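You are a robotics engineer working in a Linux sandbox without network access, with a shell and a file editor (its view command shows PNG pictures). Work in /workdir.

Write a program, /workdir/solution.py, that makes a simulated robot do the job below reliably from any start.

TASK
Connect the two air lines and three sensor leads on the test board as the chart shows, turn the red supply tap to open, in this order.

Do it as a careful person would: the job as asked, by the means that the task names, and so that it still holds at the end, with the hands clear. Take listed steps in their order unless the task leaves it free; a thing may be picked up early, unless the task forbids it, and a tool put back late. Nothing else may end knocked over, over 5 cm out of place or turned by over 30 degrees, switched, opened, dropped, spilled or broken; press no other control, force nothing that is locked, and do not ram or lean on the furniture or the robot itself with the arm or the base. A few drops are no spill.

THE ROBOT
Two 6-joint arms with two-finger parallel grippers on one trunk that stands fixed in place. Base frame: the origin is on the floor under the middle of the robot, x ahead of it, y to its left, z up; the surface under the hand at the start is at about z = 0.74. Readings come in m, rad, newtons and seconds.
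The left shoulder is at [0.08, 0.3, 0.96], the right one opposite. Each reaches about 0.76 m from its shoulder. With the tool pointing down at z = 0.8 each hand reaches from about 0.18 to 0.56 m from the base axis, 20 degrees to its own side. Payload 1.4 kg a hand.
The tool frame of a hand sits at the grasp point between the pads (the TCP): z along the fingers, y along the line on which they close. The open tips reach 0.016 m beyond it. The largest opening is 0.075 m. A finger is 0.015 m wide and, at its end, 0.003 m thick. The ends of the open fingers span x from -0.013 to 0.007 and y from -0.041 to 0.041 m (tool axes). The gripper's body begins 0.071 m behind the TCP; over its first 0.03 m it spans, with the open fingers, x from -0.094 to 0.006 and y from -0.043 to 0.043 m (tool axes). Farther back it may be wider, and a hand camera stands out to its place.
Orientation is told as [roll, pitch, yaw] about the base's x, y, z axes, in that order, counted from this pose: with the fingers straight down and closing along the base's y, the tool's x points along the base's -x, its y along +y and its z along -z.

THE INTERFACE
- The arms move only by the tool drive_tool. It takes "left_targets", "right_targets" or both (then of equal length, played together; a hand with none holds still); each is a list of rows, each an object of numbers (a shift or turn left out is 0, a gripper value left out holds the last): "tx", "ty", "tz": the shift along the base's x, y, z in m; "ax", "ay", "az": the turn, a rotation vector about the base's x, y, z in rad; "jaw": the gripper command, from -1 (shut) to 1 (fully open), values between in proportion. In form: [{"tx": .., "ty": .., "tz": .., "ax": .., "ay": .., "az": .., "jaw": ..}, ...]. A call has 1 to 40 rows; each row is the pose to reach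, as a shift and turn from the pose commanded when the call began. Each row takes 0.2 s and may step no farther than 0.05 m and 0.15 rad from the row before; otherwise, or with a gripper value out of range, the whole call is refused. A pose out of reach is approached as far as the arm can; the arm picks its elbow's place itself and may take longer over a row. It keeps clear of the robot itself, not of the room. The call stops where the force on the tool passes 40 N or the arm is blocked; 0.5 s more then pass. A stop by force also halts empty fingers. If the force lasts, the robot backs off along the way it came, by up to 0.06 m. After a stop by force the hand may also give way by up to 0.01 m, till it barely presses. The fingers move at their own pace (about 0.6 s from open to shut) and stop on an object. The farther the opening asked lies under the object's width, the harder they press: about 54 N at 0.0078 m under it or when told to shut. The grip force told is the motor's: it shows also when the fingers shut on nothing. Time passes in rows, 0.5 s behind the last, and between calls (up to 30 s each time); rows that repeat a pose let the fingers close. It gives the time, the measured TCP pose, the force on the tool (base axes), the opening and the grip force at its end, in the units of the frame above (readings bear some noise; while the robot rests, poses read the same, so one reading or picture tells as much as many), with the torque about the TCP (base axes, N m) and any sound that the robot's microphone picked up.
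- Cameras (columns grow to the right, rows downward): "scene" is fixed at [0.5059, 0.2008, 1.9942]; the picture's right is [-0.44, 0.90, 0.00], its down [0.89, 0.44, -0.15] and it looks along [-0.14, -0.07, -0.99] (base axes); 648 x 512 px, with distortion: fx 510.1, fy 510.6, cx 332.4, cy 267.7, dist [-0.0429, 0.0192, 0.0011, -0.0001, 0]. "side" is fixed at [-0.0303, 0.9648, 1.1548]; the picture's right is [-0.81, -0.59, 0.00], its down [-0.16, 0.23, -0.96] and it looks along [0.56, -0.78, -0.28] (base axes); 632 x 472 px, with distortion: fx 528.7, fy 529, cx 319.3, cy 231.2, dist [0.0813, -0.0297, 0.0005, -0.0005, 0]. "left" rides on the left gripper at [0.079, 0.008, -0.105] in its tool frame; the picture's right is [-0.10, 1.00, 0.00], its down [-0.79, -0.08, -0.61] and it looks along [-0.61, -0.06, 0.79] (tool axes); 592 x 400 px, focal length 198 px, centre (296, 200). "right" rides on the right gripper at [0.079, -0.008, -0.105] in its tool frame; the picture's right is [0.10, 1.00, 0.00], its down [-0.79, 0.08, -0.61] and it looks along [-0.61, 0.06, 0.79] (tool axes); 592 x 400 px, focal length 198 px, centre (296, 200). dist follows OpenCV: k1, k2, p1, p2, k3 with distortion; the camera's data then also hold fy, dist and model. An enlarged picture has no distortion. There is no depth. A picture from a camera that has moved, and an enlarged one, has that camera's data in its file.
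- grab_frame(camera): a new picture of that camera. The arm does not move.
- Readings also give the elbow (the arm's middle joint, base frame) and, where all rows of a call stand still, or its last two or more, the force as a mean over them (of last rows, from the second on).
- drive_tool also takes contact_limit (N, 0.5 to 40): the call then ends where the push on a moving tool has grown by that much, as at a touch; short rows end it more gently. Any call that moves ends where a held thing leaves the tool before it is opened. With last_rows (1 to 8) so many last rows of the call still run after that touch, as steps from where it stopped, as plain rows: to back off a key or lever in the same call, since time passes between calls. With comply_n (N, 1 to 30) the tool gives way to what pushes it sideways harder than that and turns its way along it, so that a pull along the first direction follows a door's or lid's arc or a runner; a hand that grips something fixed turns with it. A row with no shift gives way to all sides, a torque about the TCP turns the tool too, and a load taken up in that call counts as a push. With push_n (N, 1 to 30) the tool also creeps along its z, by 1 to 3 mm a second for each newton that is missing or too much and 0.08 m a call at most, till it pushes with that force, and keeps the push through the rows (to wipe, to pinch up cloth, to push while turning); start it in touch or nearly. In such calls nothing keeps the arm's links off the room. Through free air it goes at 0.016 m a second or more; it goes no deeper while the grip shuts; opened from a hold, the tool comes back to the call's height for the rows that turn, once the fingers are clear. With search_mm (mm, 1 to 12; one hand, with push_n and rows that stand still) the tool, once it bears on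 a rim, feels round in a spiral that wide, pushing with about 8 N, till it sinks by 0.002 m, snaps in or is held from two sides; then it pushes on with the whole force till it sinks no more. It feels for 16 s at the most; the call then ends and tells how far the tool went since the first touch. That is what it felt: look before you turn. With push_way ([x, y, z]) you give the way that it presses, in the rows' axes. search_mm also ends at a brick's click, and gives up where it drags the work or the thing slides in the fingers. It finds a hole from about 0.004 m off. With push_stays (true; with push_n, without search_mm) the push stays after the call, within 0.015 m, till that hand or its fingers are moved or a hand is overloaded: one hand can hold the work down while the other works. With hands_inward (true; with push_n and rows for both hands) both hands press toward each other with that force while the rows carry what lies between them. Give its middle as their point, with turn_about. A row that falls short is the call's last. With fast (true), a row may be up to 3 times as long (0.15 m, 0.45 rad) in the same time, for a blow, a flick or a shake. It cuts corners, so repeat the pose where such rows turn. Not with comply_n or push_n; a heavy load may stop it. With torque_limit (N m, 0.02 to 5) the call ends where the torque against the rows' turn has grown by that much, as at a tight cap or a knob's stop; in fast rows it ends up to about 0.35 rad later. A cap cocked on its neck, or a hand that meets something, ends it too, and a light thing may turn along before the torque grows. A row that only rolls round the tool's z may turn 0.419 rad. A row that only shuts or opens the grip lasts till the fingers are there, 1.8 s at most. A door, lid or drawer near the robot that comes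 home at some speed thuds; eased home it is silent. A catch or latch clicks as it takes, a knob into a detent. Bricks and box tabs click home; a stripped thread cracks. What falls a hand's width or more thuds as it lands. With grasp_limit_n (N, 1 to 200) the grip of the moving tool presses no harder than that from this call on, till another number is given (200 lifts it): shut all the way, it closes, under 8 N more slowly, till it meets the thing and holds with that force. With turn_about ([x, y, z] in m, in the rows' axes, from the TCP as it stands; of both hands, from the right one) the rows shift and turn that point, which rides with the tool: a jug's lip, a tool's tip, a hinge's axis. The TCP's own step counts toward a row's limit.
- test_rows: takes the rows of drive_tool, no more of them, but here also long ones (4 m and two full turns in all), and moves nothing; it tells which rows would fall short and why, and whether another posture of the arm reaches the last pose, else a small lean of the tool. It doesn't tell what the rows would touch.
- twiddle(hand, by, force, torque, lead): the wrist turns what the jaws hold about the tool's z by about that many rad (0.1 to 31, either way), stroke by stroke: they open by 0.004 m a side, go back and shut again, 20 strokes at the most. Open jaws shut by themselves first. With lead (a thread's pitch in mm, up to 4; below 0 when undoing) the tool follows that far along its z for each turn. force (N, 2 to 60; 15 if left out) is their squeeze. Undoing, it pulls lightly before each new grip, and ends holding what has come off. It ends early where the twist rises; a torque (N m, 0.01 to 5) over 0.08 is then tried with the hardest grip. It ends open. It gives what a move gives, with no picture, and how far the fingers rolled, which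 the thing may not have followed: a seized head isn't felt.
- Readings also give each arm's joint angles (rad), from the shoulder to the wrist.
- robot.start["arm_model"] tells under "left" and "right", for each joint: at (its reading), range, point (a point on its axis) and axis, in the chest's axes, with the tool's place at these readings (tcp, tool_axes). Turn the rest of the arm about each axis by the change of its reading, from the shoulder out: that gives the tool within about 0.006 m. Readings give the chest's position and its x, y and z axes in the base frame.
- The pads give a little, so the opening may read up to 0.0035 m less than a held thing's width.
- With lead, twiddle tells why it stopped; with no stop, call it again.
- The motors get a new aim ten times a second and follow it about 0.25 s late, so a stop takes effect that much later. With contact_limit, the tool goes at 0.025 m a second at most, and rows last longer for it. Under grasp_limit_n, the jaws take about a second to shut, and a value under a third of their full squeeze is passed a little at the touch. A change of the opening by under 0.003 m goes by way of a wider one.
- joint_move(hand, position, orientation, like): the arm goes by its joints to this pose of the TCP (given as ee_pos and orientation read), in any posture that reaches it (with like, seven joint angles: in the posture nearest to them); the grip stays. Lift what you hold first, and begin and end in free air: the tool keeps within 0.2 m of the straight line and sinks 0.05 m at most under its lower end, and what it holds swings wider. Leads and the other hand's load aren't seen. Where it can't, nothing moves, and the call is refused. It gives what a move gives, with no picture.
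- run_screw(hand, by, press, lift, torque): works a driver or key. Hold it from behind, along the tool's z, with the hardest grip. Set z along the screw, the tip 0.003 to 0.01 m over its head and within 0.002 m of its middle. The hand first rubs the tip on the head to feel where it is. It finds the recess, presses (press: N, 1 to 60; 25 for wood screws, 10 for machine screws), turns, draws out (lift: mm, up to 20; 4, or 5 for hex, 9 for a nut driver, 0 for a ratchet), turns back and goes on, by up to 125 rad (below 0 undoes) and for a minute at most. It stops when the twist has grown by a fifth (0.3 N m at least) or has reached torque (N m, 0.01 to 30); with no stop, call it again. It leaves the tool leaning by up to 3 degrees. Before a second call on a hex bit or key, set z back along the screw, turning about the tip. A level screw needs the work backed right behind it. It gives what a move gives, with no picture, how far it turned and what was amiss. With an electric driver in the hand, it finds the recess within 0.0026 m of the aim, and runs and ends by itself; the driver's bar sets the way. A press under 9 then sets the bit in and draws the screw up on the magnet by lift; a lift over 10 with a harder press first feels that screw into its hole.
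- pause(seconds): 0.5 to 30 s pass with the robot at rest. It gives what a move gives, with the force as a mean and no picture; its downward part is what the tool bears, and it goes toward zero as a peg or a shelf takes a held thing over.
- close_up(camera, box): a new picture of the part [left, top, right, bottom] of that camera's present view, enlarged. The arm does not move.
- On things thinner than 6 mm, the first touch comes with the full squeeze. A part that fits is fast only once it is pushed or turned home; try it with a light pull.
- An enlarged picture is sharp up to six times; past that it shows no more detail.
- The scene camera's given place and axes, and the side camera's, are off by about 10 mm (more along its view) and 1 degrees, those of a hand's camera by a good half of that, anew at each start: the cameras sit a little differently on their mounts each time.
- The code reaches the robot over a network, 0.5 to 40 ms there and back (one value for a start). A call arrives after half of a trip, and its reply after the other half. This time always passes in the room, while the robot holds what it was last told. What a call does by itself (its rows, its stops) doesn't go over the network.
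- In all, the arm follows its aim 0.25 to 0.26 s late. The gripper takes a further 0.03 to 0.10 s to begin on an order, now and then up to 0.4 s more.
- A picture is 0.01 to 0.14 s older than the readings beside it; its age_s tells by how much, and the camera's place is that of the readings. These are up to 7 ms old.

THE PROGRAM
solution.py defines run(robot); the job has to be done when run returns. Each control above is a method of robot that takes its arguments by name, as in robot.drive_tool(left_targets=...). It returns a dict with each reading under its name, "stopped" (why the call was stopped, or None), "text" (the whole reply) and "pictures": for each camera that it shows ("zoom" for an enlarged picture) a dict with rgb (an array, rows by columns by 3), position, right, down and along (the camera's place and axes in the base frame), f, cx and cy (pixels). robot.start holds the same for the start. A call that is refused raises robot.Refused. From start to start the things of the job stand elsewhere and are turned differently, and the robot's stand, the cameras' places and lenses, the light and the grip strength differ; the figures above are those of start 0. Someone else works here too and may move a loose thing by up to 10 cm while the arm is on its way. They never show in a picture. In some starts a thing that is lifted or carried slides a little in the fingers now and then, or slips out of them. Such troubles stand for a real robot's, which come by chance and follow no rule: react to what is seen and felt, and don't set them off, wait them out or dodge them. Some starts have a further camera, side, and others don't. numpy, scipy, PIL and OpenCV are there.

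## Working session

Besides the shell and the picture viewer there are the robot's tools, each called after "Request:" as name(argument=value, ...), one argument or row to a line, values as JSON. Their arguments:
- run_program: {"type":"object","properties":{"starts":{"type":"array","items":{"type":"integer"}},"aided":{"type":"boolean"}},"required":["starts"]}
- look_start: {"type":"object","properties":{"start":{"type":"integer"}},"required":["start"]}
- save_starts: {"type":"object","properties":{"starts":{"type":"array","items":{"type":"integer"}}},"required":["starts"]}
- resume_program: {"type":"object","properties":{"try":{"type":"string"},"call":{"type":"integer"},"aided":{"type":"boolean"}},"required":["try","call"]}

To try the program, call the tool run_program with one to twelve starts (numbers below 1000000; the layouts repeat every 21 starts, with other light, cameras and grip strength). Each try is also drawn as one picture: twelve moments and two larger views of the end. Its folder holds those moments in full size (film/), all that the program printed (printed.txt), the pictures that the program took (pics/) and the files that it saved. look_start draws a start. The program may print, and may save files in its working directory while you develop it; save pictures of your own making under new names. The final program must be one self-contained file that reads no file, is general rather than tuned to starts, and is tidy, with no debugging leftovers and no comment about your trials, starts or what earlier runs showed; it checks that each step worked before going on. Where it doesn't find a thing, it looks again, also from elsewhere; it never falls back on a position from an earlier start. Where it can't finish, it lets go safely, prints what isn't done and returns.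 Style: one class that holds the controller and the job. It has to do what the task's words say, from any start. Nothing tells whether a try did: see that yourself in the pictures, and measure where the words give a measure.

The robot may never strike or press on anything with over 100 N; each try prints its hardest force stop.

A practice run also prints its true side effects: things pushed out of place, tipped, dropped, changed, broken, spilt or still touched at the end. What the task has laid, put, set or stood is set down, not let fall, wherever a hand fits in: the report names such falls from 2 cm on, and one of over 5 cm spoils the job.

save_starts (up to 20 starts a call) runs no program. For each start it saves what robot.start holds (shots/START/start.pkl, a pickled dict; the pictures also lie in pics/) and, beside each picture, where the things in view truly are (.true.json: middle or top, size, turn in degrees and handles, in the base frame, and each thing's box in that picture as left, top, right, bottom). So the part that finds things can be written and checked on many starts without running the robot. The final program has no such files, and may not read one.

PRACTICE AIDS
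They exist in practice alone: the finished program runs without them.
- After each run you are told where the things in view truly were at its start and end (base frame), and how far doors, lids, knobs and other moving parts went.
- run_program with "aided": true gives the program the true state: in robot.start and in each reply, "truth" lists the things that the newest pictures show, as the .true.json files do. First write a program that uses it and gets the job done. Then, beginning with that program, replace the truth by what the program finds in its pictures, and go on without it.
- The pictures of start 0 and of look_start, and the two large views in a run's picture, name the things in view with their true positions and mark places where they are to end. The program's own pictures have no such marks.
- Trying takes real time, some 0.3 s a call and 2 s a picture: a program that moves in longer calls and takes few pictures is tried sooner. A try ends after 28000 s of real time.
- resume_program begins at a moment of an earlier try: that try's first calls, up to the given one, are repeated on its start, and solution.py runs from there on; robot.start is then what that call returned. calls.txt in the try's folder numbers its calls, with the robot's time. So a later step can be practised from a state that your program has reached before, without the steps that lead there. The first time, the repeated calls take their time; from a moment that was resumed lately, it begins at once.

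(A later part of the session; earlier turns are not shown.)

```bash
cd /workdir; cat src/c_kin.py; cat src/d_ctl.py
```

```text
# -------------------------------------------------------------------------------------- arms

def make_arm(start, name):
    """An arm's chain in the base frame, as its motors have it and as it truly is, with what is learnt while it works."""
    model = start["arm_model"][name]
    chest, chest_axes = np.array(start["chest position"]), np.array(start["chest axes"]).T
    limits = np.array(model["range"])[JOINTS].T + [[JOINT_MARGIN], [-JOINT_MARGIN]]
    limits[0, 2] = STRAIGHT_ELBOW
    motors = SimpleNamespace(
        at=np.array(model["at"])[JOINTS], limits=limits, spindles=unit(np.array(model["axis"])[JOINTS]) @ chest_axes.T,
        points=chest + np.array(model["point"])[JOINTS] @ chest_axes.T, tcp=chest + chest_axes @ model["tcp"],
        tool=chest_axes @ Rotation.from_matrix(np.array(model["tool_axes"]).T).as_matrix())
    return SimpleNamespace(**vars(motors), motors=motors, name=name, side=1 if name == "left" else -1,
                           aim=None, aim_doubt=np.full(6, LOST_AIM ** 2), slack=SLACK.copy(),
                           camera=None, white=None, sightings=[], board=None, held=None)


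def correct_arm(arm):
    """Finds the joints' true zeros, the tool's true attitude and the board's pose from all sightings of the board."""
    def adopt(errors):
        arm.at, arm.tool = arm.motors.at - errors[:6], arm.motors.tool @ turn(errors[6:9])
        arm.tcp = arm.motors.tcp + (arm.motors.tool - arm.tool) @ FINGER_TIP
        arm.board = first + errors[9:12], turn((yaw + errors[12]) * Z)

    def misfit(scaled):
        adopt(scaled * DOUBTS)
        (origin, axes), rows = arm.board, [scaled]
        for joints, near, point, seen_axes in arm.sightings:
            position, hand, _ = forward(arm, joints)
            error = np.r_[(position + hand @ point - origin - axes @ near) / (1.5 * MM), turn_vector(hand @ seen_axes @ axes.T) / (0.4 * DEG)]
            rows.append(error / (1 + error @ error / 12) ** 0.25)
        return np.concatenate(rows)

    first, yaw = np.r_[arm.board[0][:2], TABLE_Z + SOCKET_HEIGHT], bearing(arm.board[1][:, 0])
    fit = least_squares(misfit, np.zeros(len(DOUBTS)), max_nfev=25)
    adopt(fit.x * DOUBTS)
    dbg('corrected', len(arm.sightings), fit.x[:9] * DOUBTS[:9] / DEG, arm.board[0] / MM, bearing(arm.board[1][:, 0]) / DEG, np.sqrt(np.mean(fit.fun[13:].reshape(-1, 6) ** 2, 0)), quiet=len(arm.sightings) > 7)  #dbg


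def forward(arm, joints):
    """Position and axes of the tool at these joint angles, and the Jacobian."""
    rotation, shift = np.eye(3), np.zeros(3)
    spindles, points = np.empty((2, 6, 3))
    for k, angle in enumerate(joints - arm.at):
        spindles[k], points[k] = rotation @ arm.spindles[k], rotation @ arm.points[k] + shift
        rotation = rotation @ turn(arm.spindles[k] * angle)
        shift = points[k] - rotation @ arm.points[k]
    position = rotation @ arm.tcp + shift
    return position, rotation @ arm.tool, np.vstack([np.cross(spindles, position - points).T, spindles.T])


def solve(arm, position, axes, joints, limits=None):
    """Joint angles near the given ones for a pose of the tool, and by how much they miss it.

    Where the pose is out of reach, the attitude gives way sooner than the position.
    """
    low, high = arm.limits if limits is None else limits
    weights = np.array([1, 1, 1, 0.1, 0.1, 0.1])
    joints = np.clip(joints, low, high)
    for _ in range(40):
        reached, reached_axes, jacobian = forward(arm, joints)
        error = weights * np.r_[position - reached, turn_vector(axes @ reached_axes.T)]
        pull = jacobian.T @ (weights * error)
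        free = ~(((joints <= low) & (pull < 0)) | ((joints >= high) & (pull > 0)))
        jacobian = weights[:, None] * jacobian * free
        step = np.linalg.solve(jacobian.T @ jacobian + (1e-6 + error @ error) * np.eye(6), jacobian.T @ error)
        joints = np.clip(joints + step, low, high)
        if np.abs(step).max() < 1e-4:
            break
    return joints, length(error)


def posture(arm, position, axes):
    """Joint angles for a pose of the tool with the elbow up, and by how much they miss it."""
    swivel = -arm.side * bearing(position - arm.points[0])
    roll = np.clip(swivel + arm.side * wrap(bearing(axes[:, 1]) - np.pi / 2), -2, 2)
    return solve(arm, position, axes, np.array([swivel, 0.7, 1.7, 0.5, 1.57, roll]))


def spare_reach(arm, position, axes):
    """The least angle that any joint has left at this pose; negative where it is out of reach."""
    joints, miss = posture(arm, position, axes)
    return -miss if miss > 0.5 * MM else min(np.min(joints - arm.limits[0]), np.min(arm.limits[1] - joints))


def plan_path(arm, joints, poses, pace):
    """Joint angles, a row apart, that take the tool straight from pose to pose and ease it into the last."""
    path = [joints]
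    for leg, pose in enumerate(poses, 1):
        start, end = path[-1], posture(arm, *pose)[0]
        here, goal = forward(arm, start)[0], forward(arm, end)[0]
        count = int(max(length(goal - here), np.abs(end - start).max() / 3.5) / pace) + 1
        shares = np.arange(1, count + 1) / count
        if leg == len(poses) and length(goal - here) > 4 * MM:
            shares = np.r_[shares[:-1], 1 - 0.4 / count, 1 - 0.12 / count, 1]
        for share in shares:
            between = start + share * (end - start)
            path.append(solve(arm, here + share * (goal - here), forward(arm, between)[1], between)[0])


def learn_aim(arm, goal, reached, run_up):
    """Corrects the aim that the motors are taken to have, and each joint's slack, after a free move."""
    noise = np.sum((np.linalg.pinv(forward(arm, goal)[2])[:, :3] * 1.1 * MM) ** 2, 1) + 0.002 ** 2
    shortfall = goal - reached
    arm.aim_doubt += 0.0012 ** 2
    if np.any(shortfall ** 2 > 16 * (noise + arm.aim_doubt)):
        arm.aim_doubt[:] = LOST_AIM ** 2
    driven = np.abs(run_up) > 0.006
    gain = driven * arm.aim_doubt / (arm.aim_doubt + noise)
    change = gain * shortfall
    arm.aim = arm.aim - change / max(np.abs(change).max() / (2 * LOST_AIM), 1)
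    arm.aim_doubt *= 1 - gain
    weight = driven * 0.0012 ** 2 / (0.0012 ** 2 + noise) * (1 - gain)
    arm.slack = np.clip(arm.slack + np.minimum(weight, 0.1) * np.sign(run_up) * shortfall, 0.4 * SLACK, 2 * SLACK)


def grip_pose(plug, pitch, roll, flip):
    """The tool's pose for gripping a plug's barrel from its rear or, flipped, from its nose."""
    axis = -plug.axis if flip else plug.axis
    yaw = bearing(axis)
    axes = attitude(pitch + np.arcsin(axis[2]), yaw, roll)
    corner = middle_of(plug) - 7 * MM * axis - 5.3 * MM * (turn(roll * heading(yaw)) @ Z)
    return corner - axes @ FINGER_TIP, axes


def hand_points(arm, opening):
    """Points spread over the fingers, the gripper's body and the camera, in the tool frame."""
    body = np.array([[x, y, z] for x in (-94, -44, 6) for y in (-50, 0, 50) for z in (-71, -100)]) * MM
    camera = arm.camera.eye + np.array([[x, y, z] for x in (-12, 12) for y in (-12, 12) for z in (0, -24)]) * MM @ arm.camera.axes
    fingers = np.vstack([(2 * hull[:, None] + hull[None]).reshape(-1, 3) / 3 for hull in finger_hulls(opening)])
    return np.vstack([fingers, body, camera])


def board_clearance(board, points, filled=()):
    """The least distance of these points from the board and the plugs in these sockets; negative inside them."""
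    boxes = np.array(list(BOARD_BOXES) + [box + SOCKETS[name] * Y for name in filled for box in SEAT_BOXES])
    local = ((points - board[0]) @ board[1])[:, None]
    outside = np.maximum(boxes[:, 0] - local, local - boxes[:, 1])
    return np.min(np.linalg.norm(np.maximum(outside, 0), axis=-1) + np.minimum(outside.max(-1), 0))


def table_level(arm):
    return arm.board[0][2] - SOCKET_HEIGHT


def plan_grip(arm, plug, filled):
    """The best way to grip a plug, or None. Only some grips let it go home without being laid down first."""
    best = None
    hand = hand_points(arm, PICK_OPENING)
    for flip in (False, True):
        for pitch in np.array([28, 24, 32, 36, 40, 14, 0, -14]) * DEG:
            for roll in np.array([0, 8, -8, 16, -16]) * DEG:
                direct = not flip and pitch > 20 * DEG
                cost = abs(pitch - 28 * DEG) / DEG + 0.6 * abs(roll) / DEG + 40 * (not direct) + 40 * flip
                if best and cost > best.cost:
                    continue
                position, axes = grip_pose(plug, pitch, roll, flip)
                points = position + hand @ axes.T
                clear = min(board_clearance(arm.board, np.vstack([points, points + 25 * MM * Z]), filled),
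                            points[-8:, 2].min() - table_level(arm) - 5 * MM)
                if clear < 0:
                    continue
                spare = min(spare_reach(arm, position + lift * Z, axes) for lift in (0, 30 * MM))
                cost += max(8 * MM - clear, 0) / MM * 4 + max(0.15 - spare, 0) * 60
                if spare > 0.01 and (best is None or cost < best.cost):
                    best = SimpleNamespace(cost=cost, way=(pitch, roll, flip), direct=direct)
    return best


def holding_pose(held, rear, plug_axes):
    """The tool's pose that puts the held plug's rear here, with its nose along the first of these axes."""
    side = unit(Y - held.axis * held.axis[1])
    axes = plug_axes @ np.array([held.axis, side, np.cross(held.axis, side)])
    return rear - axes @ held.rear, axes


def tap_pose(middle, angle):
    """The tool's pose for gripping across the tap's bar, leaning along it to gain reach."""
    axes = attitude(22 * DEG, angle - 90 * DEG)
    return middle - 7 * MM * (Z + heading(angle - 90 * DEG)) - axes @ FINGER_TIP, axes


class Setback(Exception):
    """A step did not work; the job may try it again."""


class BoardJob:
    """Moves the arms, looks through the hand cameras and does the job."""

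    def __init__(self, robot):
        self.robot = robot
        self.now = robot.start
        self.sounds = ""
        self.seated = set()
        self.failures = []
        self.arms = {name: make_arm(robot.start, name) for name in ("left", "right")}
        for arm in self.arms.values():
            arm.aim = self.joints(arm)
            position, axes = self.pose(arm)
            view = make_view(robot.start["pictures"][arm.name])
            arm.camera = SimpleNamespace(eye=axes.T @ (view.eye - position), axes=view.axes @ axes, f=view.f, centre=view.centre + 0.5)

    # ------------------------------------------------------------------------------- moving

    def read_pose(self, arm):
        axes = Rotation.from_euler("xyz", self.now[f"{arm.name}_orientation"]).as_matrix() @ TOOL_DOWN
        return np.array(self.now[f"{arm.name}_ee_pos"]), axes

    def joints(self, arm):
        """The joint angles at which the motors' model has the tool where it is read."""
        read = np.array(self.now[f"{arm.name}_joint angles"])[JOINTS]
        return solve(arm.motors, *self.read_pose(arm), read, (read - 0.3, read + 0.3))[0]

    def pose(self, arm):
        """Where the tool truly is, as far as that has been learnt."""
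        return forward(arm, self.joints(arm))[:2]

    def width(self, arm):
        return self.now[f"{arm.name}_width"]

    def drive(self, arm, aims, opening=None, **options):
        """Plays joint aims as rows of the tool; tells whether they all ran."""
        steps, last = [], arm.aim
        for aim in aims:
            (before, before_axes, _), (after, after_axes, _) = forward(arm, last), forward(arm, aim)
            count = int(max(length(after - before) / 0.044, length(turn_vector(after_axes @ before_axes.T)) / 0.135)) + 1
            steps += [last + (aim - last) * (k + 1) / count for k in range(count)]
            last = aim
        for first in range(0, len(steps), 40):
            origin, origin_axes, _ = forward(arm.motors, arm.aim)
            rows = []
            for aim in steps[first:first + 40]:
                position, axes, _ = forward(arm.motors, aim)
                numbers = np.r_[position - origin, turn_vector(axes @ origin_axes.T)].tolist()
                rows.append(dict(zip(("tx", "ty", "tz", "ax", "ay", "az"), numbers)))
                if opening is not None:
                    rows[-1]["jaw"] = 2 * opening / FULL_OPENING - 1
            self.now = self.robot.drive_tool(**{f"{arm.name}_targets": rows}, **options)
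            self.sounds += str(self.now.get("heard", ""))
            arm.aim = aim
            if self.now["stopped"]:
                arm.aim, arm.aim_doubt[:] = self.joints(arm), LOST_AIM ** 2
                return False
        return True

    def move(self, arm, *poses, opening=None, pace=25 * MM, free=True, **options):
        """Takes the tool through these poses, leading each moving joint by its slack; tells whether it got through."""
        path = plan_path(arm, self.joints(arm), poses, pace)
        run_up = path - path[np.maximum(np.arange(len(path)) - 3, 0)]
        aims = list(path + arm.slack * np.clip(run_up / 0.002, -1, 1))
        done = self.drive(arm, aims[1:] + aims[-1:], opening, **options)
        if done and free:
            dbg('  short', (path[-1] - self.joints(arm)) / MM, 'miss', (self.pose(arm)[0] - poses[-1][0]) / MM) if np.abs(path[-1] - self.joints(arm)).max() > 0.02 or length(self.pose(arm)[0] - poses[-1][0]) > 8 * MM else 0  #dbg
            learn_aim(arm, path[-1], self.joints(arm), run_up[-1])
        return done

    def travel(self, arm, position, axes, opening=None):
        """Moves an empty hand to a pose by way of a height that clears the board."""
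        here, here_axes = self.pose(arm)
        poses = [(position, axes)]
        if length((position - here)[:2]) > 40 * MM or length(turn_vector(axes @ here_axes.T)) > 25 * DEG:
            if here[2] < CLEAR_Z - 10 * MM:
                self.move(arm, (np.r_[here[:2], CLEAR_Z], here_axes), pace=30 * MM)
            poses.insert(0, (np.r_[position[:2], max(position[2], CLEAR_Z)], axes))
        if not self.move(arm, *poses, opening=opening, pace=35 * MM):
            raise Setback(f"the {arm.name} hand met something on its way")

    def set_fingers(self, arm, opening):
        self.drive(arm, [arm.aim] * 4, opening)

    # ------------------------------------------------------------------------------ looking

    def look(self, arm, point=None, zoom=1.0):
        """A picture from the hand's camera, enlarged round a point."""
        position, axes = self.pose(arm)
        if point is None:
            reply, key = self.robot.grab_frame(camera=arm.name), arm.name
        else:
            local = arm.camera.axes @ (axes.T @ (point - position) - arm.camera.eye)
            half = arm.camera.centre / zoom
            middle = np.clip(arm.camera.centre + arm.camera.f * local[:2] / max(local[2], 20 * MM),
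                             half, 2 * arm.camera.centre - half)
            box = np.round(np.r_[middle - half, middle + half]).astype(int).tolist()
            reply, key = self.robot.close_up(camera=arm.name, box=box), "zoom"
        self.sounds += str(reply.get("heard", ""))
        view = make_view(reply["pictures"][key], arm.white)
        view.eye, view.axes = position + axes @ arm.camera.eye, arm.camera.axes @ axes.T
        hide_hand(view, position, axes, self.width(arm))
        return view

    def sight_fingers(self, arm):
        """How far the camera sits off its given place, judged by where it sees the fingertips."""
        position, axes = self.pose(arm)
        tips = position + (FINGER_TIP + np.outer((-1, 1), Y) * (self.width(arm) / 2 + 1.8 * MM)) @ axes.T
        view = self.look(arm, tips.mean(0), 3.0)
        seen = find_fingertips(view, project(view, tips))
        if seen is None:
            return None
        rays = unit(ray(view, seen))
        across = np.eye(3) - rays[:, :, None] * rays[:, None, :]
        eye = np.linalg.solve(across.sum(0), np.einsum("nij,nj->i", across, tips))
        return axes.T @ (eye - view.eye), view.white

    def calibrate(self, arm):
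        """Sets up a hand's camera over bare table; two openings must give the same result."""
        for x, y in ((0.33, 0.14), (0.3, 0.06), (0.3, 0.24), (0.36, 0.34)):
            self.travel(arm, np.array([x, arm.side * y, 0.85]), attitude(-10 * DEG), FULL_OPENING)
            found = [self.sight_fingers(arm)]
            self.set_fingers(arm, 50 * MM)
            found.append(self.sight_fingers(arm))
            dbg('calibrate', arm.name, [f and f[0] / MM for f in found])  #dbg
            if all(found) and length(found[0][0] - found[1][0]) < 3.5 * MM:
                arm.camera.eye += 0.7 * found[0][0] + 0.3 * found[1][0]
                arm.white = found[0][1]
                return
        raise Setback(f"the {arm.name} camera does not see its fingertips")

    def socket(self, arm, name):
        origin, axes = arm.board
        return origin + axes[:, 1] * SOCKETS[name]

    def seat(self, arm, name):
        """The plug that belongs in a socket, as it lies when it is home."""
        colour, axis = LEAD_OF[name], arm.board[1][:, 0]
        return SimpleNamespace(colour=colour, rear=self.socket(arm, name) - plug_shape(colour).home * axis, axis=axis)

    def see_board(self, arm, view, board, near, doubt):
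        """Updates where this arm has the board, from a guess; tells whether the picture bore it out."""
        fit = fit_board(view, *board, near, doubt, self.seated)
        good = fit.count >= 35 and fit.share > 0.5
        dbg('board', fit.count, fit.share, fit.params[:3] / MM, turn_vector(fit.axes) / DEG, view=view, edges=fit.edges, good=fit.good, quiet=good and doubt < 20 * MM and fit.share > 0.65, extra=(board, near, doubt, set(self.seated), fit.origin, fit.axes))  #dbg
        if good:
            arm.board = fit.origin, fit.axes
            joints, (position, axes) = self.joints(arm), self.pose(arm)
            if all(np.abs(joints - sighting[0]).max() > 0.1 for sighting in arm.sightings):
                arm.sightings.append((joints, near, (fit.origin + fit.axes @ near - position) @ axes, axes.T @ fit.axes))
        return good

    def find_board(self, arm):
        """Finds the board by its blue valve and orange sensors, then fits its face."""
        for x, y in ((0.42, 0.14), (0.38, 0.05), (0.4, 0.25), (0.45, -0.02)):
            self.travel(arm, np.array([x, y - 0.2 * (arm.side < 0), 0.9]), attitude(15 * DEG), 0.0)
            view = self.look(arm)
            for origin, axes in guess_board(view):
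                near = Y * np.clip((view.eye - origin) @ axes[:, 1], -0.25, 0.05)
                if self.see_board(arm, self.look(arm, origin + axes @ near, 2.0), (origin, axes), near, 30 * MM):
                    return
        raise Setback("the test board was not found")

    def study_board(self, arm):
        """Looks at the board in several postures, which shows where the arm truly is in each."""
        inner, outer = ("A", "OPEN") if arm.side > 0 else ("X3", "JAW")
        for name, outward, above, pitch, yaw in ((inner, 0, 45, 26, 0), (inner, -50, 50, 26, 35), (inner, 0, 115, -5, 0),
                                                 (outer, 50, 115, 5, 0), (outer, 90, 45, 26, -40), (outer, 30, 45, 34, 0)):
            correct_arm(arm)
            place = self.socket(arm, name) + np.array([-70, arm.side * outward, above]) * MM
            self.travel(arm, place, attitude(pitch * DEG, arm.side * yaw * DEG), 60 * MM)
            view = self.look(arm, self.socket(arm, name), 2.2)
            self.see_board(arm, view, arm.board, SOCKETS[name] * Y, (30 if len(arm.sightings) < 3 else 15) * MM)
        if len(arm.sightings) < 4:
            arm.sightings, arm.board = [], None
            raise Setback("the test board does not show clearly")

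    def see_socket(self, arm, name, doubt=8 * MM):
        """Fits the board round a socket and returns the picture."""
        view = self.look(arm, arm.board[0] + arm.board[1][:, 1] * np.clip(SOCKETS[name], -0.335, 0.1), 2.2)
        if arm.held:
            hide_plug(view, self.held_plug(arm))
        if not any(self.see_board(arm, view, arm.board, SOCKETS[name] * Y, reach) for reach in (doubt, 30 * MM)):
            raise Setback(f"socket {name} is not to be seen")
        return view
```

```bash
cd /workdir; cat src/e_job.py; cat tmp/dbg.py tmp/run_dev.py; cat tmp/sum.sh
```

```text
    # ------------------------------------------------------------------------ loose plugs

    def loose_plugs(self, colour):
        """How many plugs of this lead are not home yet."""
        return sum(name not in self.seated for name in CHART[colour][1:])

    def is_seat(self, arm, view, colour, point, axis):
        """Whether something seen here is one of the plugs that are home."""
        seats = [self.seat(arm, name) for name in CHART[colour][1:] if name in self.seated]
        return any(off_sight(view, point, middle_of(seat)) < 14 * MM and axis @ seat.axis > 0.9 for seat in seats)

    def may_be_loose(self, arm, view, colour, point, axis):
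        """Whether something seen here is neither a part of the board nor a plug that is home."""
        return (not self.is_seat(arm, view, colour, point, axis)
                and board_clearance(arm.board, np.linspace(view.eye, point, 80)) > -6 * MM)

    def viewpoints(self, arm):
        """Poses from which the camera sees the table round this arm's end of the board."""
        x, y = arm.board[0][0], arm.board[0][1] + BOARD_ENDS[arm.name]
        spots = [(-0.06, 0.07, -6), (0.05, 0.09, 8), (-0.08, -0.1, -10), (-0.03, 0.2, 0), (0.05, -0.07, 6),
                 (-0.17, 0.12, -22), (-0.17, -0.16, -22), (-0.1, -0.28, -10), (0.06, 0.19, 14)]
        return [(np.array([x + ahead, y + arm.side * out, 0.91]), attitude(pitch * DEG)) for ahead, out, pitch in spots]

    def sight_loose(self, arm, colours, plugs):
        """Adds the loose plugs of these colours that the camera sees from here to the list."""
        wide, floor = self.look(arm), table_level(arm) + PLUG_RADIUS
        for colour in colours:
            done = [middle_of(plug) for plug in plugs if plug.colour == colour]
            looks = 0
            for rear, axis in plug_spots(wide, colour, floor):
                spot = rear + 11 * MM * axis
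                if looks == 3 or sum(plug.colour == colour for plug in plugs) >= self.loose_plugs(colour):
                    break
                if any(off_sight(wide, spot, other) < 22 * MM for other in done) or not self.may_be_loose(arm, wide, colour, spot, axis):
                    continue
                view = self.look(arm, spot, 4.0)
                done, looks = done + [spot], looks + 1
                for plug in find_plugs(view, colour, floor):
                    known = any(other.colour == colour and off_sight(view, middle_of(plug), middle_of(other)) < 14 * MM for other in plugs)
                    dbg('found', colour, plug.rear / MM, bearing(plug.axis) / DEG, plug.score, 'known' * known, 'not loose' * (not self.may_be_loose(arm, view, colour, middle_of(plug), plug.axis)), view=view, plug=plug, quiet=known)  #dbg
                    if plug.score > 0.62 and not known and self.may_be_loose(arm, view, colour, middle_of(plug), plug.axis):
                        plug.grip = plan_grip(arm, plug, self.seated)
                        plugs.append(plug)
                        done.append(middle_of(plug))
        dbg('wide', view=wide, quiet=True)  #dbg

    def survey(self, arm, colours):
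        """Looks over the table for loose plugs; those whose leads will drag least over the others come first."""
        correct_arm(arm)
        plugs = []
        for count, pose in enumerate(self.viewpoints(arm), 1):
            self.travel(arm, *pose, 0.0)
            self.sight_loose(arm, colours, plugs)
            if len(plugs) >= sum(map(self.loose_plugs, colours)) or (count >= 3 and any(plug.grip for plug in plugs)):
                break
        dbg('plans', count, [(p.colour, p.grip and (p.grip.cost, np.array(p.grip.way) / DEG)) for p in plugs], 'truth', [tr(c) for c in colours])  #dbg
        return sorted(plugs, key=lambda plug: (plug.grip.cost if plug.grip else 200) + 300 * (plug.rear[0] + arm.side * plug.rear[1])
                      + 40 * (1 - plug.score) + 30 * self.tries_at(plug))

    def tries_at(self, plug):
        """How often this plug has been tried in vain where it lies."""
        return sum(colour == plug.colour and length(place - plug.rear) < 25 * MM for colour, place in self.failures)

    def sight_plug(self, arm, plug, zoom, within):
        """Sees a loose plug afresh from where the hand is now."""
        view = self.look(arm, middle_of(plug), zoom)
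        near = [other for other in find_plugs(view, plug.colour, table_level(arm) + PLUG_RADIUS, plug)
                if off_sight(view, other.rear, plug.rear) < within and other.axis @ plug.axis > 0.8
                and not self.is_seat(arm, view, plug.colour, middle_of(other), other.axis)]
        if not near:
            dbg('lost', tr(plug.colour), view=view, plug=plug)  #dbg
            raise Setback(f"the {plug.colour} plug is not where it was")
        plug = min(near, key=lambda other: off_sight(view, other.rear, plug.rear) - 10 * MM * other.score)
        plug.clutter = clutter(view, plug.colour, middle_of(plug), plug.axis, PLUG_RADIUS, PICK_OPENING)
        dbg('sight', plug.rear / MM, bearing(plug.axis) / DEG, plug.axis[2] / DEG, plug.score, 'clutter', plug.clutter, view=view, plug=plug, quiet=zoom > 3)  #dbg
        return plug

    def hover(self, arm, plug):
        """Brings the open fingers over a plug and sees it from there."""
        position, axes = grip_pose(plug, *plug.grip.way)
        self.travel(arm, position + 45 * MM * Z, axes, PICK_OPENING)
        seen = self.sight_plug(arm, plug, 2.5, 35 * MM)
        seen.grip = plan_grip(arm, seen, self.seated)
        return seen

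    def pick(self, arm, plug):
        """Closes in on a plug by sight and grips its barrel."""
        way = plug.grip.way
        position, axes = grip_pose(plug, *way)
        self.move(arm, (position + 18 * MM * Z, axes))
        plug = self.sight_plug(arm, plug, 4.0, 15 * MM)
        for _ in range(3):
            position, axes = grip_pose(plug, *way)
            self.move(arm, (position + 5 * MM * Z, axes), (position, axes), pace=8 * MM, free=False)
            view = self.look(arm, middle_of(plug), 4.0)
            plug = refine_plug(view, plug.colour, plug.rear, plug.axis, table_level(arm) + PLUG_RADIUS, 1.5 * MM)
            if plug.score < 0.5:
                plug = self.sight_plug(arm, plug, 4.0, 15 * MM)
            miss = (self.pose(arm)[0] - grip_pose(plug, *way)[0]) @ turn(bearing(plug.axis) * Z)
            dbg('grip miss', miss / MM, plug.axis[2] / DEG, plug.score, plug.rear[2] / MM, np.array(self.now[arm.name + '_wrist_force']), view=view, plug=plug)  #dbg
            if np.all(np.abs(miss) < np.array([3.5, 3.5, 2]) * MM) or miss[2] > 10 * MM:
                break
        if length(miss) > 7 * MM:
            raise Setback(f"the fingers do not get round the {plug.colour} plug")
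        self.set_fingers(arm, 0.0)
        position, axes = self.pose(arm)
        rear, axis = axes.T @ (plug.rear - position), axes.T @ plug.axis
        arm.held = SimpleNamespace(colour=plug.colour, rear=rear * [1, 0, 1], axis=unit(axis * [1, 0, 1]), lay=plug)
        self.check_grip(arm)

    # ------------------------------------------------------------------------- held plugs

    def check_grip(self, arm):
        if not 10.5 * MM < self.width(arm) < 16.5 * MM:
            dbg('width', self.width(arm) / MM, view=self.look(arm, self.pose(arm)[0], 2.0))  #dbg
            raise Setback(f"the fingers do not hold the {arm.held.colour} plug")

    def held_plug(self, arm):
        position, axes = self.pose(arm)
        return SimpleNamespace(colour=arm.held.colour, rear=position + axes @ arm.held.rear, axis=axes @ arm.held.axis)

    def measure_held(self, arm):
        """Measures how the plug lies in the fingers."""
        position, axes = self.pose(arm)
        plug = self.held_plug(arm)
        view = self.look(arm, plug.rear + 15 * MM * plug.axis, 6.0)
        fit = fit_held(view, plug.colour, plug.rear, plug.axis)
        dbg('held', axes.T @ (fit.rear - position) / MM, np.arctan2(*(axes.T @ fit.axis * [-1, 1, 1])[[2, 0]]) / DEG, 'was', arm.held.rear / MM, np.arctan2(arm.held.axis[2], -arm.held.axis[0]) / DEG, fit.score, fit.share, self.width(arm) / MM, view=view, plug=fit)  #dbg
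        if fit.share < 0.45:
            raise Setback(f"the {plug.colour} plug sits badly in the fingers")
        arm.held.rear, arm.held.axis = axes.T @ (fit.rear - position), axes.T @ fit.axis

    def socket_pose(self, arm, name, tip, roll):
        """The tool's pose at which the held plug points into a socket, its tip at this place in the board's axes."""
        rear = self.socket(arm, name) + arm.board[1] @ (tip - plug_shape(arm.held.colour).tip * X)
        return holding_pose(arm.held, rear, arm.board[1] @ turn(roll * X))

    def socket_roll(self, arm, name):
        """The least roll about the plug at which the arm can work at this socket."""
        rolls = np.arange(-30, 31, 5) * DEG
        spares = [min(spare_reach(arm, *self.socket_pose(arm, name, depth * X, roll)) for depth in (-30 * MM, 15 * MM)) for roll in rolls]
        dbg('spares', np.array(spares)) if spares[6] < 0.35 else 0  #dbg
        return rolls[np.argmax(np.minimum(spares, 0.35) - 0.2 * np.abs(rolls))]

    def tip_offset(self, arm, name):
        """Where the held plug's tip is from a socket, in the board's axes."""
        plug = self.held_plug(arm)
        return (plug.rear + plug_shape(plug.colour).tip * plug.axis - self.socket(arm, name)) @ arm.board[1]

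    def carry(self, arm, goal, goal_axes):
        """Takes the held plug round the board's end and along its front to a pose."""
        position, axes = self.pose(arm)
        face, end = arm.board[0][0], arm.board[0][1] + BOARD_ENDS[arm.name]
        corners = [(position[:2], axes)]
        if position[0] > face - 15 * MM:
            corners.append((np.array([position[0], arm.side * max(arm.side * position[1], arm.side * end + 60 * MM)]), axes))
        if position[0] > goal[0] + 15 * MM:
            corners.append((np.array([goal[0] + 5 * MM, corners[-1][0][1]]), axes))
        corners.append((goal[:2], goal_axes))
        points = np.vstack([hand_points(arm, 15 * MM), arm.held.rear + np.outer((0, 25 * MM, 50 * MM), arm.held.axis)])
        for lane in goal[2] + np.array([0, 8, 16, 24, 36, 50, 65, 80]) * MM:
            poses = [(np.r_[place, lane], turned) for place, turned in corners]
            path = [forward(arm, joints) for joints in plan_path(arm, posture(arm, *poses[0])[0], poses[1:], 20 * MM)[2:]]
            if all(board_clearance(arm.board, place + points @ turned.T, self.seated) > 8 * MM for place, turned, _ in path):
                break
        dbg('lane', (lane - goal[2]) / MM)  #dbg
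        arrived = self.move(arm, *poses, (goal, goal_axes), pace=LEAD_PACE)
        dbg('carried', tr(arm.held.colour))  #dbg
        self.check_grip(arm)
        if not arrived:
            raise Setback(f"the {arm.held.colour} lead is caught on something")

    def line_up(self, arm, name, roll, aside):
        """Brings the plug's tip to the socket's mouth; only there does the camera judge its height well."""
        trim = np.zeros(3)
        for tries in range(9):
            position, axes = self.pose(arm)
            error = aside - self.tip_offset(arm, name)
            if tries and (error[0] < -3 * MM or (error[0] < 1.5 * MM and length(error[1:]) < (0.8 + 0.07 * tries) * MM)):
                return
            trim += 0.3 * np.clip(error, -2 * MM, 2 * MM) * (tries > 1)
            goal, goal_axes = self.socket_pose(arm, name, aside + trim - 6 * MM * X * (tries == 0), roll)
            if tries and length(turn_vector(goal_axes @ axes.T)) < 2 * DEG:
                off = np.abs(error) > 0.6 * MM
                off[0] = off[2] = error[0] > 1.5 * MM or off[2]
                goal, goal_axes = position + arm.board[1] @ ((error + trim) * off), axes
            self.move(arm, (goal, goal_axes), pace=8 * MM, free=tries == 0)
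            self.check_grip(arm)
            if tries in (0, 5):
                self.measure_held(arm)
            self.see_socket(arm, name)
            dbg('tip', self.tip_offset(arm, name) / MM, (self.held_plug(arm).axis @ arm.board[1])[1:] / DEG)  #dbg

    def press(self, arm, newtons, rows):
        """Pushes the held plug along the sockets' axis, or pulls it, with a force that has no sideways part."""
        joints = self.joints(arm)
        _, axes, jacobian = forward(arm, joints)
        way = arm.board[1][:, 0] * np.sign(newtons)
        torques = jacobian.T @ np.r_[way, np.cross(axes @ (arm.held.rear + 40 * MM * arm.held.axis), way)] * abs(newtons)
        lead = np.clip(np.linalg.solve(jacobian, np.r_[way, 0, 0, 0]), -1, 1) * arm.slack
        aim = joints + lead + torques / STIFFNESS
        self.drive(arm, list(np.linspace(arm.aim, aim, rows + 1)[1:]) + [aim])

    def push_home(self, arm, name):
        """Pushes a plug that has entered its socket till it latches; tells whether it did."""
        shape = plug_shape(arm.held.colour)
        self.sounds = ""
        for newtons in (12, 20, 27):
            self.press(arm, newtons, 3)
            self.check_grip(arm)
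            if "snap" in self.sounds:
                dbg('snap', newtons, tr(arm.held.colour))  #dbg
                self.press(arm, 0, 3)
                return True
            self.see_socket(arm, name)
            depth = self.tip_offset(arm, name)[0]
            dbg('pressed', newtons, self.tip_offset(arm, name) / MM, np.array(self.now[arm.name + '_wrist_force']), tr(arm.held.colour))  #dbg
            if depth < 3 * MM:
                break
        self.press(arm, 0, 3)
        if "snap" in self.sounds:
            return True
        if depth < shape.tip - shape.home - 3 * MM:
            return False
        before = self.pose(arm)[0]
        self.press(arm, -5, 3)
        gave = (before - self.pose(arm)[0]) @ arm.board[1][:, 0]
        self.press(arm, 0, 2)
        dbg('gave', gave / MM)  #dbg
        return gave < 3.5 * MM

    def withdraw(self, arm, name):
        """Draws the held plug straight back until its tip is clear of the board."""
        position, axes = self.pose(arm)
        back = max(self.tip_offset(arm, name)[0], 0) + 8 * MM
        self.move(arm, (position - back * arm.board[1][:, 0], axes), pace=6 * MM, free=False)

    def insert(self, arm, name):
        """Takes the held plug to its socket and latches it there."""
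        roll = self.socket_roll(arm, name)
        self.carry(arm, *self.socket_pose(arm, name, np.array([-28, 0, 10]) * MM, roll))
        self.see_socket(arm, name, 20 * MM)
        for aside, above in ((0, 0), (0, 0.9), (0, -0.9), (0.8, 2), (-0.8, -2), (1.5, 0), (-1.5, 0)):
            self.line_up(arm, name, roll, np.array([0, aside, above]) * MM)
            if self.push_home(arm, name):
                return
            self.withdraw(arm, name)
        raise Setback(f"the {arm.held.colour} plug did not latch in {name}")

    def release(self, arm):
        """Opens the fingers and lifts them off."""
        self.set_fingers(arm, max(28 * MM, self.width(arm)))
        arm.held = None
        position, axes = self.pose(arm)
        self.move(arm, (position + np.array([-8, 0, 28]) * MM, axes), pace=12 * MM)

    def lay_down(self, arm):
        """Sets the held plug down near where it lay, but nearer the open table and turned toward the board."""
        lay, face = arm.held.lay, arm.board[0][0]
        end = arm.board[0][1] + BOARD_ENDS[arm.name]
        y = lay.rear[1] if lay.rear[0] < face - 30 * MM else arm.side * max(arm.side * lay.rear[1], arm.side * end + 50 * MM)
        y = arm.side * min(arm.side * y, arm.side * end + 120 * MM)
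        rear = np.array([face - 90 * MM, y, table_level(arm) + PLUG_RADIUS])
        poses = [holding_pose(arm.held, rear, turn(share * bearing(lay.axis) * Z)) for share in np.arange(0, 1.01, 0.1)]
        position, axes = next((pose for pose in poses if spare_reach(arm, *pose) > 0.02), poses[-1])
        self.carry(arm, position + 35 * MM * Z, axes)
        self.move(arm, (position - 3 * MM * Z, axes), pace=6 * MM, free=False)

    def let_go(self, arm):
        """Leaves the hand empty and off the work, setting down what it still holds."""
        if arm.held and self.width(arm) > 10.5 * MM and length(self.held_plug(arm).rear - arm.held.lay.rear) > 10 * MM:
            try:
                self.lay_down(arm)
            except Setback:
                position, axes = self.pose(arm)
                self.move(arm, (position - (self.held_plug(arm).rear[2] - table_level(arm) - PLUG_RADIUS) * Z, axes), free=False, contact_limit=8)
        self.release(arm)

    # ---------------------------------------------------------------------------- the job

    def is_home(self, arm, name):
        """Whether the camera sees a socket's plug in it."""
        view = self.see_socket(arm, name)
        seat = self.seat(arm, name)
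        fit = fit_plug(view, seat.colour, seat.rear, seat.axis, (6 * MM, 6 * MM, 6 * MM, 6 * DEG, 6 * DEG))
        off = (fit.rear - seat.rear) @ arm.board[1]
        dbg('home', name, off / MM, fit.score, fit.share, view=view, plug=fit)  #dbg
        return fit.share > 0.45 and off[0] > -8 * MM and length(off[1:]) < 6 * MM

    def connect_next(self, arm):
        """Puts one more plug into its socket, finishing a lead before it begins another."""
        colours = [colour for colour in CHART if CHART[colour][0] == arm.name and self.loose_plugs(colour)]
        plugs = self.survey(arm, [colour for colour in colours if self.loose_plugs(colour) == 1] or colours)
        for plug in [plug for plug in plugs if plug.grip]:
            plug = self.hover(arm, plug)
            if plug.grip and (plug.clutter < 0.1 or self.tries_at(plug)):
                break
            self.failures.append((plug.colour, plug.rear))
        else:
            raise Setback("no plug lies free")
        names = [name for name in CHART[plug.colour][1:] if name not in self.seated]
        dbg('=====', plug.colour, names[0], plug.rear / MM, bearing(plug.axis) / DEG)  #dbg
        self.failures.append((plug.colour, plug.rear))
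        self.pick(arm, plug)
        entered = [name for name in names if length(self.tip_offset(arm, name) - 5 * MM * X) < 12 * MM]
        if entered:
            self.see_socket(arm, entered[0])
            if not self.push_home(arm, entered[0]):
                self.withdraw(arm, entered[0])
                self.insert(arm, entered[0])
        elif plug.grip.direct:
            self.insert(arm, names[0])
        else:
            self.lay_down(arm)
            self.release(arm)
            return
        self.release(arm)
        self.seated.add((entered + names)[0])
        self.failures.pop()
        self.is_home(arm, (entered + names)[0])  #dbg

    def inspect(self, arm, names):
        """Looks at these sockets and strikes off those whose plug is not home."""
        for name in names:
            self.travel(arm, self.socket(arm, name) + np.array([-45, 0, 60]) * MM, attitude(15 * DEG), 60 * MM)
            if not self.is_home(arm, name):
                self.seated.discard(name)

    def connect_leads(self, arm):
        """Connects the leads on this arm's side, trying again after setbacks."""
        names = {name for name, colour in LEAD_OF.items() if CHART[colour][0] == arm.name}
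        for _ in range(len(names) + SPARE_TRIES):
            try:
                if arm.white is None:
                    self.calibrate(arm)
                if arm.board is None:
                    self.find_board(arm)
                    self.study_board(arm)
                self.connect_next(arm)
                if names <= self.seated:
                    self.inspect(arm, sorted(names, key=SOCKETS.get))
            except (Setback, self.robot.Refused) as setback:
                dbg('SETBACK', setback)  #dbg
                print(f"Setback: {setback}.")
                self.let_go(arm)
            if names <= self.seated:
                return

    def sight_tap(self, arm, middle, angle):
        view = self.look(arm, middle, 3.0)
        fit = fit_tap(view, middle, angle)
        dbg('tap', fit.middle / MM, fit.angle / DEG, fit.share, [(t['centre'], t['now']) for t in DBG.truth or [] if 'tap' in t['name']], view=view, edges=fit.edges, good=fit.good)  #dbg
        if fit.share < 0.4:
            raise Setback("the tap is not to be seen")
        return fit.middle, fit.angle

    def read_tap(self, arm, turned):
        """Where the tap's bar is and how far it has turned, looked for near this turn first."""
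        self.travel(arm, arm.board[0] + np.array([15, 0, 100]) * MM, attitude(10 * DEG), FULL_OPENING)
        view = self.look(arm, arm.board[0] + arm.board[1] @ TAP_MIDDLE * 0.5, 1.8)
        self.see_board(arm, view, arm.board, np.zeros(3), 20 * MM)
        square = bearing(arm.board[1][:, 0])
        middle, angle = self.sight_tap(arm, arm.board[0] + arm.board[1] @ TAP_MIDDLE, square + turned)
        dbg('tap on board', (middle - arm.board[0]) @ arm.board[1] / MM, (angle - square) / DEG)  #dbg
        return middle, angle - square

    def open_tap(self, arm):
        """Turns the tap a quarter turn anticlockwise; tells whether it is seen to be open."""
        turned = 0.0
        for _ in range(3):
            middle, turned = self.read_tap(arm, turned)
            if turned > 85 * DEG:
                return True
            angle = bearing(arm.board[1][:, 0]) + turned
            position, axes = tap_pose(middle, angle)
            self.travel(arm, position + 25 * MM * Z, axes, 40 * MM)
            middle, angle = self.sight_tap(arm, middle, angle)
            self.move(arm, tap_pose(middle, angle), pace=10 * MM)
            self.sight_tap(arm, middle, angle)  #dbg
            self.set_fingers(arm, 0.0)
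            dbg('tap width', self.width(arm) / MM, self.pose(arm)[0] / MM)  #dbg
            position, axes = self.pose(arm)
            swings = [turn(share * (94 * DEG - turned) * Z) for share in np.linspace(0.1, 1, 10)]
            self.move(arm, *[(middle + swing @ (position - middle), swing @ axes) for swing in swings], pace=30 * MM, free=False)
            dbg('turned', turn_vector(self.pose(arm)[1] @ axes.T) / DEG, np.array(self.now[arm.name + '_torque']), np.array(self.now[arm.name + '_wrist_force']))  #dbg
            turned += turn_vector(self.pose(arm)[1] @ axes.T)[2]
            self.release(arm)
        return False

    def park(self, arm):
        self.travel(arm, np.array([0.33, arm.side * 0.45, 0.92]), attitude(0), FULL_OPENING)

    def work(self):
        for arm in self.arms.values():
            self.connect_leads(arm)
            self.park(arm)
            dbg('SEATED', sorted(self.seated))  #dbg
        dbg('TAP', self.open_tap(self.arms["left"]))
        self.park(self.arms["left"])


import pickle, os, time
np.set_printoptions(precision=2, suppress=True, linewidth=220)
DBG = SimpleNamespace(n=0, calls=0, clock=0, log=[])
def dbg(*a, view=None, edges=None, good=None, plug=None, marks=None, quiet=False, extra=None):
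    def f(x):
        if isinstance(x, (float, np.floating)): return f'{x:.3g}' if abs(x) < 100 else f'{x:.0f}'
        if isinstance(x, np.ndarray): return '[' + ' '.join(f'{v:.0f}' if np.abs(x).max() > 99 else f'{v:.1f}' if np.abs(x).max() > 1.5 else f'{v:.2f}' for v in x.ravel()) + ']'
        if isinstance(x, (list, tuple)): return '(' + ' '.join(f(v) for v in x) + ')'
        return str(x)
    tag = ''
    if view is not None:
        DBG.n += 1; tag = f'<{DBG.n}>'
        im = np.clip(view.rgb, 0, 255).astype('u1'); im[(view.hidden > 0) & (cv2.erode(view.hidden, np.ones((3, 3), 'u1')) == 0)] = (255, 0, 255)
        if plug is not None:
            edges = plug_edges(view, plug.colour, plug.rear, plug.axis, seen_from_behind(view, plug.rear, plug.axis)); good = getattr(plug, 'good', None)
            if good is not None and len(good) != len(edges[0]): good = None
            marks = [plug.rear + plug_shape(plug.colour).tip * plug.axis]
        if edges is not None:
            for k, p in enumerate(project(view, edges[0])):
                if np.abs(p).max() < 3000: cv2.circle(im, tuple(np.round(p * 8).astype(int)), 7, (0, 255, 0) if good is None or good[k] else (255, 0, 0), -1, cv2.LINE_AA, 3)
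        for m in (marks if marks is not None else []):
            cv2.drawMarker(im, tuple(np.clip(np.round(project(view, m)), -999, 999).astype(int)), (0, 255, 255), cv2.MARKER_CROSS, 9)
        cv2.imwrite(f'd{DBG.n:03d}_{a[0].split()[0]}.jpg', im[..., ::-1], [cv2.IMWRITE_JPEG_QUALITY, 90])
        pickle.dump(dict(tag=a, extra=extra, view={k: (np.round(v).astype('u1') if k == 'rgb' else v) for k, v in vars(view).items() if k != 'masks'}, plug=plug, truth=getattr(DBG, 'truth', None), now={k: v for k, v in DBG.now.items() if k != 'pictures'}), open(f'd{DBG.n:03d}.pkl', 'wb')) if DBG.keep else None
    print('~' * bool(quiet) + f'c{DBG.calls} t{DBG.clock:.0f}{tag}', *[f(x) for x in a], flush=True, file=DBG.file)
DBG.keep = True; DBG.file = open('log.txt', 'w'); DBG.raw = open('raw.pkl', 'wb')
class Proxy:
    def __init__(s, r): s.r = r; s.start = r.start; s.Refused = r.Refused; DBG.now = r.start
    def __getattr__(s, n):
        def call(**k):
            r = getattr(s.r, n)(**k); DBG.calls += 1
            if 'left_ee_pos' in r: DBG.now = r; DBG.clock = r['clock']
            DBG.truth = r.get('truth')
            for t in DBG.truth or []: DBG.last.setdefault(t['name'], 0)
            pickle.dump((DBG.calls, n, k, {a: b for a, b in r.items() if a != 'pictures'}), DBG.raw); DBG.raw.flush()
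            if n == 'drive_tool':
                odd = [l for l in r['text'].split('\n') if l.strip() and not l.startswith(('left', 'right', 'clock', 'chest', 'truth', 'stops so far', 'heard'))]
                if odd: dbg('TEXT', [l.replace('; the commanded pose is now the measured one', '') for l in odd])
            for key in r:
                if 'sound' in key or 'hear' in key: dbg('SOUND', key, r[key], quiet=r[key] == 'snap')
            return r
        return call
def tr(word):
    return [(*[round(c * 1000) for c in t['centre']], round(t.get('yaw', 0) + 90)) for t in (DBG.truth or []) if word in t['name'] and 'plug' in t['name']]
DBG.verbose = False; DBG.truth = None; DBG.last = {}
def run(robot):
    import traceback, io, contextlib
    try:
        with contextlib.redirect_stdout(io.StringIO()): BoardJob(Proxy(robot)).work()
    except Exception: dbg('CRASH', traceback.format_exc()); print('CRASH')
#!/bin/bash
for d in "$@"; do echo "== $d"; grep -v '^~' $d/log.txt | grep '=====\|SETBACK\|SEATED\|CRASH\|TAP\|gave\|left the tool\|force\|lane [1-9]' | cut -c1-150 | sed 's/^c\([0-9]*\) t[0-9]*/\1/' | tr '\n' ';' ; echo; echo -n "presses per plug: "; grep -v '^~' $d/log.txt | awk '/=====/{printf "%s ", n; n=0} / pressed 12/{n++} END{print n}'; done
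```

Request:
run_program(
  starts=[0,1,4],
  aided=true,
)

```text
start 0: the program ran to its end; ended at 695 s after 442 calls; force stops 0; side effects: none; picture: runs/017_start0/film.png
truly, at the start (base frame, m): blue air line middle [0.287, 0.486, 0.744]; blue air plug middle [0.411, 0.485, 0.747], turned -102.0 degrees; blue air plug middle [0.4, 0.436, 0.747], turned -102.0 degrees; red air line middle [0.515, 0.476, 0.744]; red air plug middle [0.614, 0.511, 0.747], turned -60.0 degrees; red air plug middle [0.639, 0.468, 0.747], turned -60.0 degrees; yellow sensor lead middle [0.495, -0.273, 0.743]; yellow sensor plug middle [0.592, -0.201, 0.747], turned -66.0 degrees; yellow sensor plug middle [0.613, -0.246, 0.747], turned -66.0 degrees; green sensor lead middle [0.533, -0.421, 0.743]; green sensor plug middle [0.621, -0.338, 0.747], turned -58.0 degrees; green sensor plug middle [0.647, -0.38, 0.747], turned -58.0 degrees; grey sensor lead middle [0.423, -0.444, 0.744]; grey sensor plug middle [0.542, -0.422, 0.748], turned -93.0 degrees; grey sensor plug middle [0.541, -0.476, 0.748], turned -91.0 degrees; red supply tap middle [0.494, 0.215, 0.834], turned to 0.0 degrees (shut 0.0, open 90.0)
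truly, at the end (base frame, m): blue air line middle [0.317, 0.269, 0.762]; blue air plug middle [0.436, 0.299, 0.782], turned -90.0 degrees; blue air plug middle [0.436, 0.241, 0.782], turned -90.0 degrees; red air line middle [0.325, 0.205, 0.76]; red air plug middle [0.436, 0.189, 0.782], turned -89.0 degrees; red air plug middle [0.427, 0.196, 0.747], turned -51.0 degrees; yellow sensor lead middle [0.329, 0.015, 0.761]; yellow sensor plug middle [0.433, 0.126, 0.782], turned -90.0 degrees; yellow sensor plug middle [0.433, -0.095, 0.782], turned -92.0 degrees; green sensor lead middle [0.319, 0.011, 0.761]; green sensor plug middle [0.433, 0.075, 0.782], turned -90.0 degrees; green sensor plug middle [0.433, -0.04, 0.782], turned -90.0 degrees; grey sensor lead middle [0.374, -0.103, 0.771]; grey sensor plug middle [0.433, -0.152, 0.782], turned -89.0 degrees; grey sensor plug middle [0.433, 0.024, 0.783], turned -90.0 degrees; red supply tap middle [0.494, 0.215, 0.834], turned to 90.0 degrees (shut 0.0, open 90.0)
truly, parts that move: red supply tap turns from 0 (shut) to 90 (open) degrees: 0 at the start, 0 to 90 on the way, 90 at the end

start 1: the program ran to its end; ended at 877 s after 697 calls; force stops 0; side effects: none; picture: runs/017_start1/film.png
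truly, at the start (base frame, m): blue air line middle [0.431, 0.422, 0.745]; blue air plug middle [0.549, 0.446, 0.747], turned -92.0 degrees; blue air plug middle [0.556, 0.395, 0.747], turned -92.0 degrees; red air line middle [0.38, 0.481, 0.746]; red air plug middle [0.49, 0.544, 0.747], turned -69.0 degrees; red air plug middle [0.493, 0.509, 0.747], turned -63.0 degrees; yellow sensor lead middle [0.342, -0.362, 0.743]; yellow sensor plug middle [0.446, -0.299, 0.747], turned -71.0 degrees; yellow sensor plug middle [0.462, -0.346, 0.747], turned -71.0 degrees; green sensor lead middle [0.501, -0.439, 0.743]; green sensor plug middle [0.594, -0.361, 0.747], turned -62.0 degrees; green sensor plug middle [0.618, -0.405, 0.747], turned -62.0 degrees; grey sensor lead middle [0.294, -0.512, 0.743]; grey sensor plug middle [0.414, -0.491, 0.747], turned -92.0 degrees; grey sensor plug middle [0.412, -0.541, 0.747], turned -92.0 degrees; red supply tap middle [0.494, 0.165, 0.834], turned to 0.0 degrees (shut 0.0, open 90.0)
truly, at the end (base frame, m): blue air line middle [0.342, 0.211, 0.753]; blue air plug middle [0.382, 0.323, 0.748], turned 164.0 degrees; blue air plug middle [0.404, 0.31, 0.749], turned 140.0 degrees; red air line middle [0.285, 0.166, 0.703]; red air plug middle [0.278, 0.185, 0.525], turned -29.0 degrees; red air plug middle [0.436, 0.139, 0.782], turned -90.0 degrees; yellow sensor lead middle [0.329, -0.034, 0.763]; yellow sensor plug middle [0.433, 0.076, 0.782], turned -90.0 degrees; yellow sensor plug middle [0.433, -0.146, 0.782], turned -91.0 degrees; green sensor lead middle [0.348, -0.107, 0.76]; green sensor plug middle [0.433, 0.025, 0.782], turned -90.0 degrees; green sensor plug middle [0.448, -0.255, 0.747], turned -132.0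 degrees; grey sensor lead middle [0.325, -0.103, 0.761]; grey sensor plug middle [0.433, -0.026, 0.782], turned -90.0 degrees; grey sensor plug middle [0.433, -0.202, 0.782], turned -90.0 degrees; red supply tap middle [0.494, 0.165, 0.834], turned to 90.0 degrees (shut 0.0, open 90.0)
truly, parts that move: red supply tap turns from 0 (shut) to 90 (open) degrees: 0 at the start, 0 to 90 on the way, 90 at the end

start 4: the program ran to its end; ended at 446 s after 330 calls; force stops 0; side effects: none; picture: runs/017_start4/film.png
truly, at the start (base frame, m): blue air line middle [0.276, 0.385, 0.744]; blue air plug middle [0.399, 0.404, 0.747], turned -93.0 degrees; blue air plug middle [0.396, 0.355, 0.747], turned -93.0 degrees; red air line middle [0.407, 0.531, 0.744]; red air plug middle [0.522, 0.577, 0.747], turned -80.0 degrees; red air plug middle [0.531, 0.527, 0.747], turned -80.0 degrees; yellow sensor lead middle [0.304, -0.284, 0.743]; yellow sensor plug middle [0.408, -0.221, 0.747], turned -70.0 degrees; yellow sensor plug middle [0.425, -0.268, 0.747], turned -70.0 degrees; green sensor lead middle [0.403, -0.313, 0.744]; green sensor plug middle [0.525, -0.307, 0.747], turned -99.0 degrees; green sensor plug middle [0.516, -0.357, 0.747], turned -100.0 degrees; grey sensor lead middle [0.544, -0.376, 0.743]; grey sensor plug middle [0.65, -0.339, 0.747], turned -130.0 degrees; grey sensor plug middle [0.618, -0.377, 0.747], turned -130.0 degrees; red supply tap middle [0.494, 0.215, 0.834], turned to 0.0 degrees (shut 0.0, open 90.0)
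truly, at the end (base frame, m): blue air line middle [0.326, 0.274, 0.764]; blue air plug middle [0.436, 0.241, 0.782], turned -90.0 degrees; blue air plug middle [0.436, 0.299, 0.782], turned -89.0 degrees; red air line middle [0.321, 0.271, 0.762]; red air plug middle [0.436, 0.351, 0.782], turned -90.0 degrees; red air plug middle [0.436, 0.189, 0.782], turned -90.0 degrees; yellow sensor lead middle [0.369, -0.027, 0.753]; yellow sensor plug middle [0.433, 0.126, 0.782], turned -89.0 degrees; yellow sensor plug middle [0.453, -0.21, 0.748], turned -138.0 degrees; green sensor lead middle [0.42, -0.216, 0.745]; green sensor plug middle [0.492, -0.307, 0.748], turned -147.0 degrees; green sensor plug middle [0.482, -0.321, 0.748], turned -141.0 degrees; grey sensor lead middle [0.544, -0.376, 0.743]; grey sensor plug middle [0.65, -0.339, 0.747], turned -130.0 degrees; grey sensor plug middle [0.618, -0.377, 0.747], turned -130.0 degrees; red supply tap middle [0.494, 0.215, 0.834], turned to 90.0 degrees (shut 0.0, open 90.0)
truly, parts that move: red supply tap turns from 0 (shut) to 90 (open) degrees: 0 at the start, 0 to 90 on the way, 90 at the end
```

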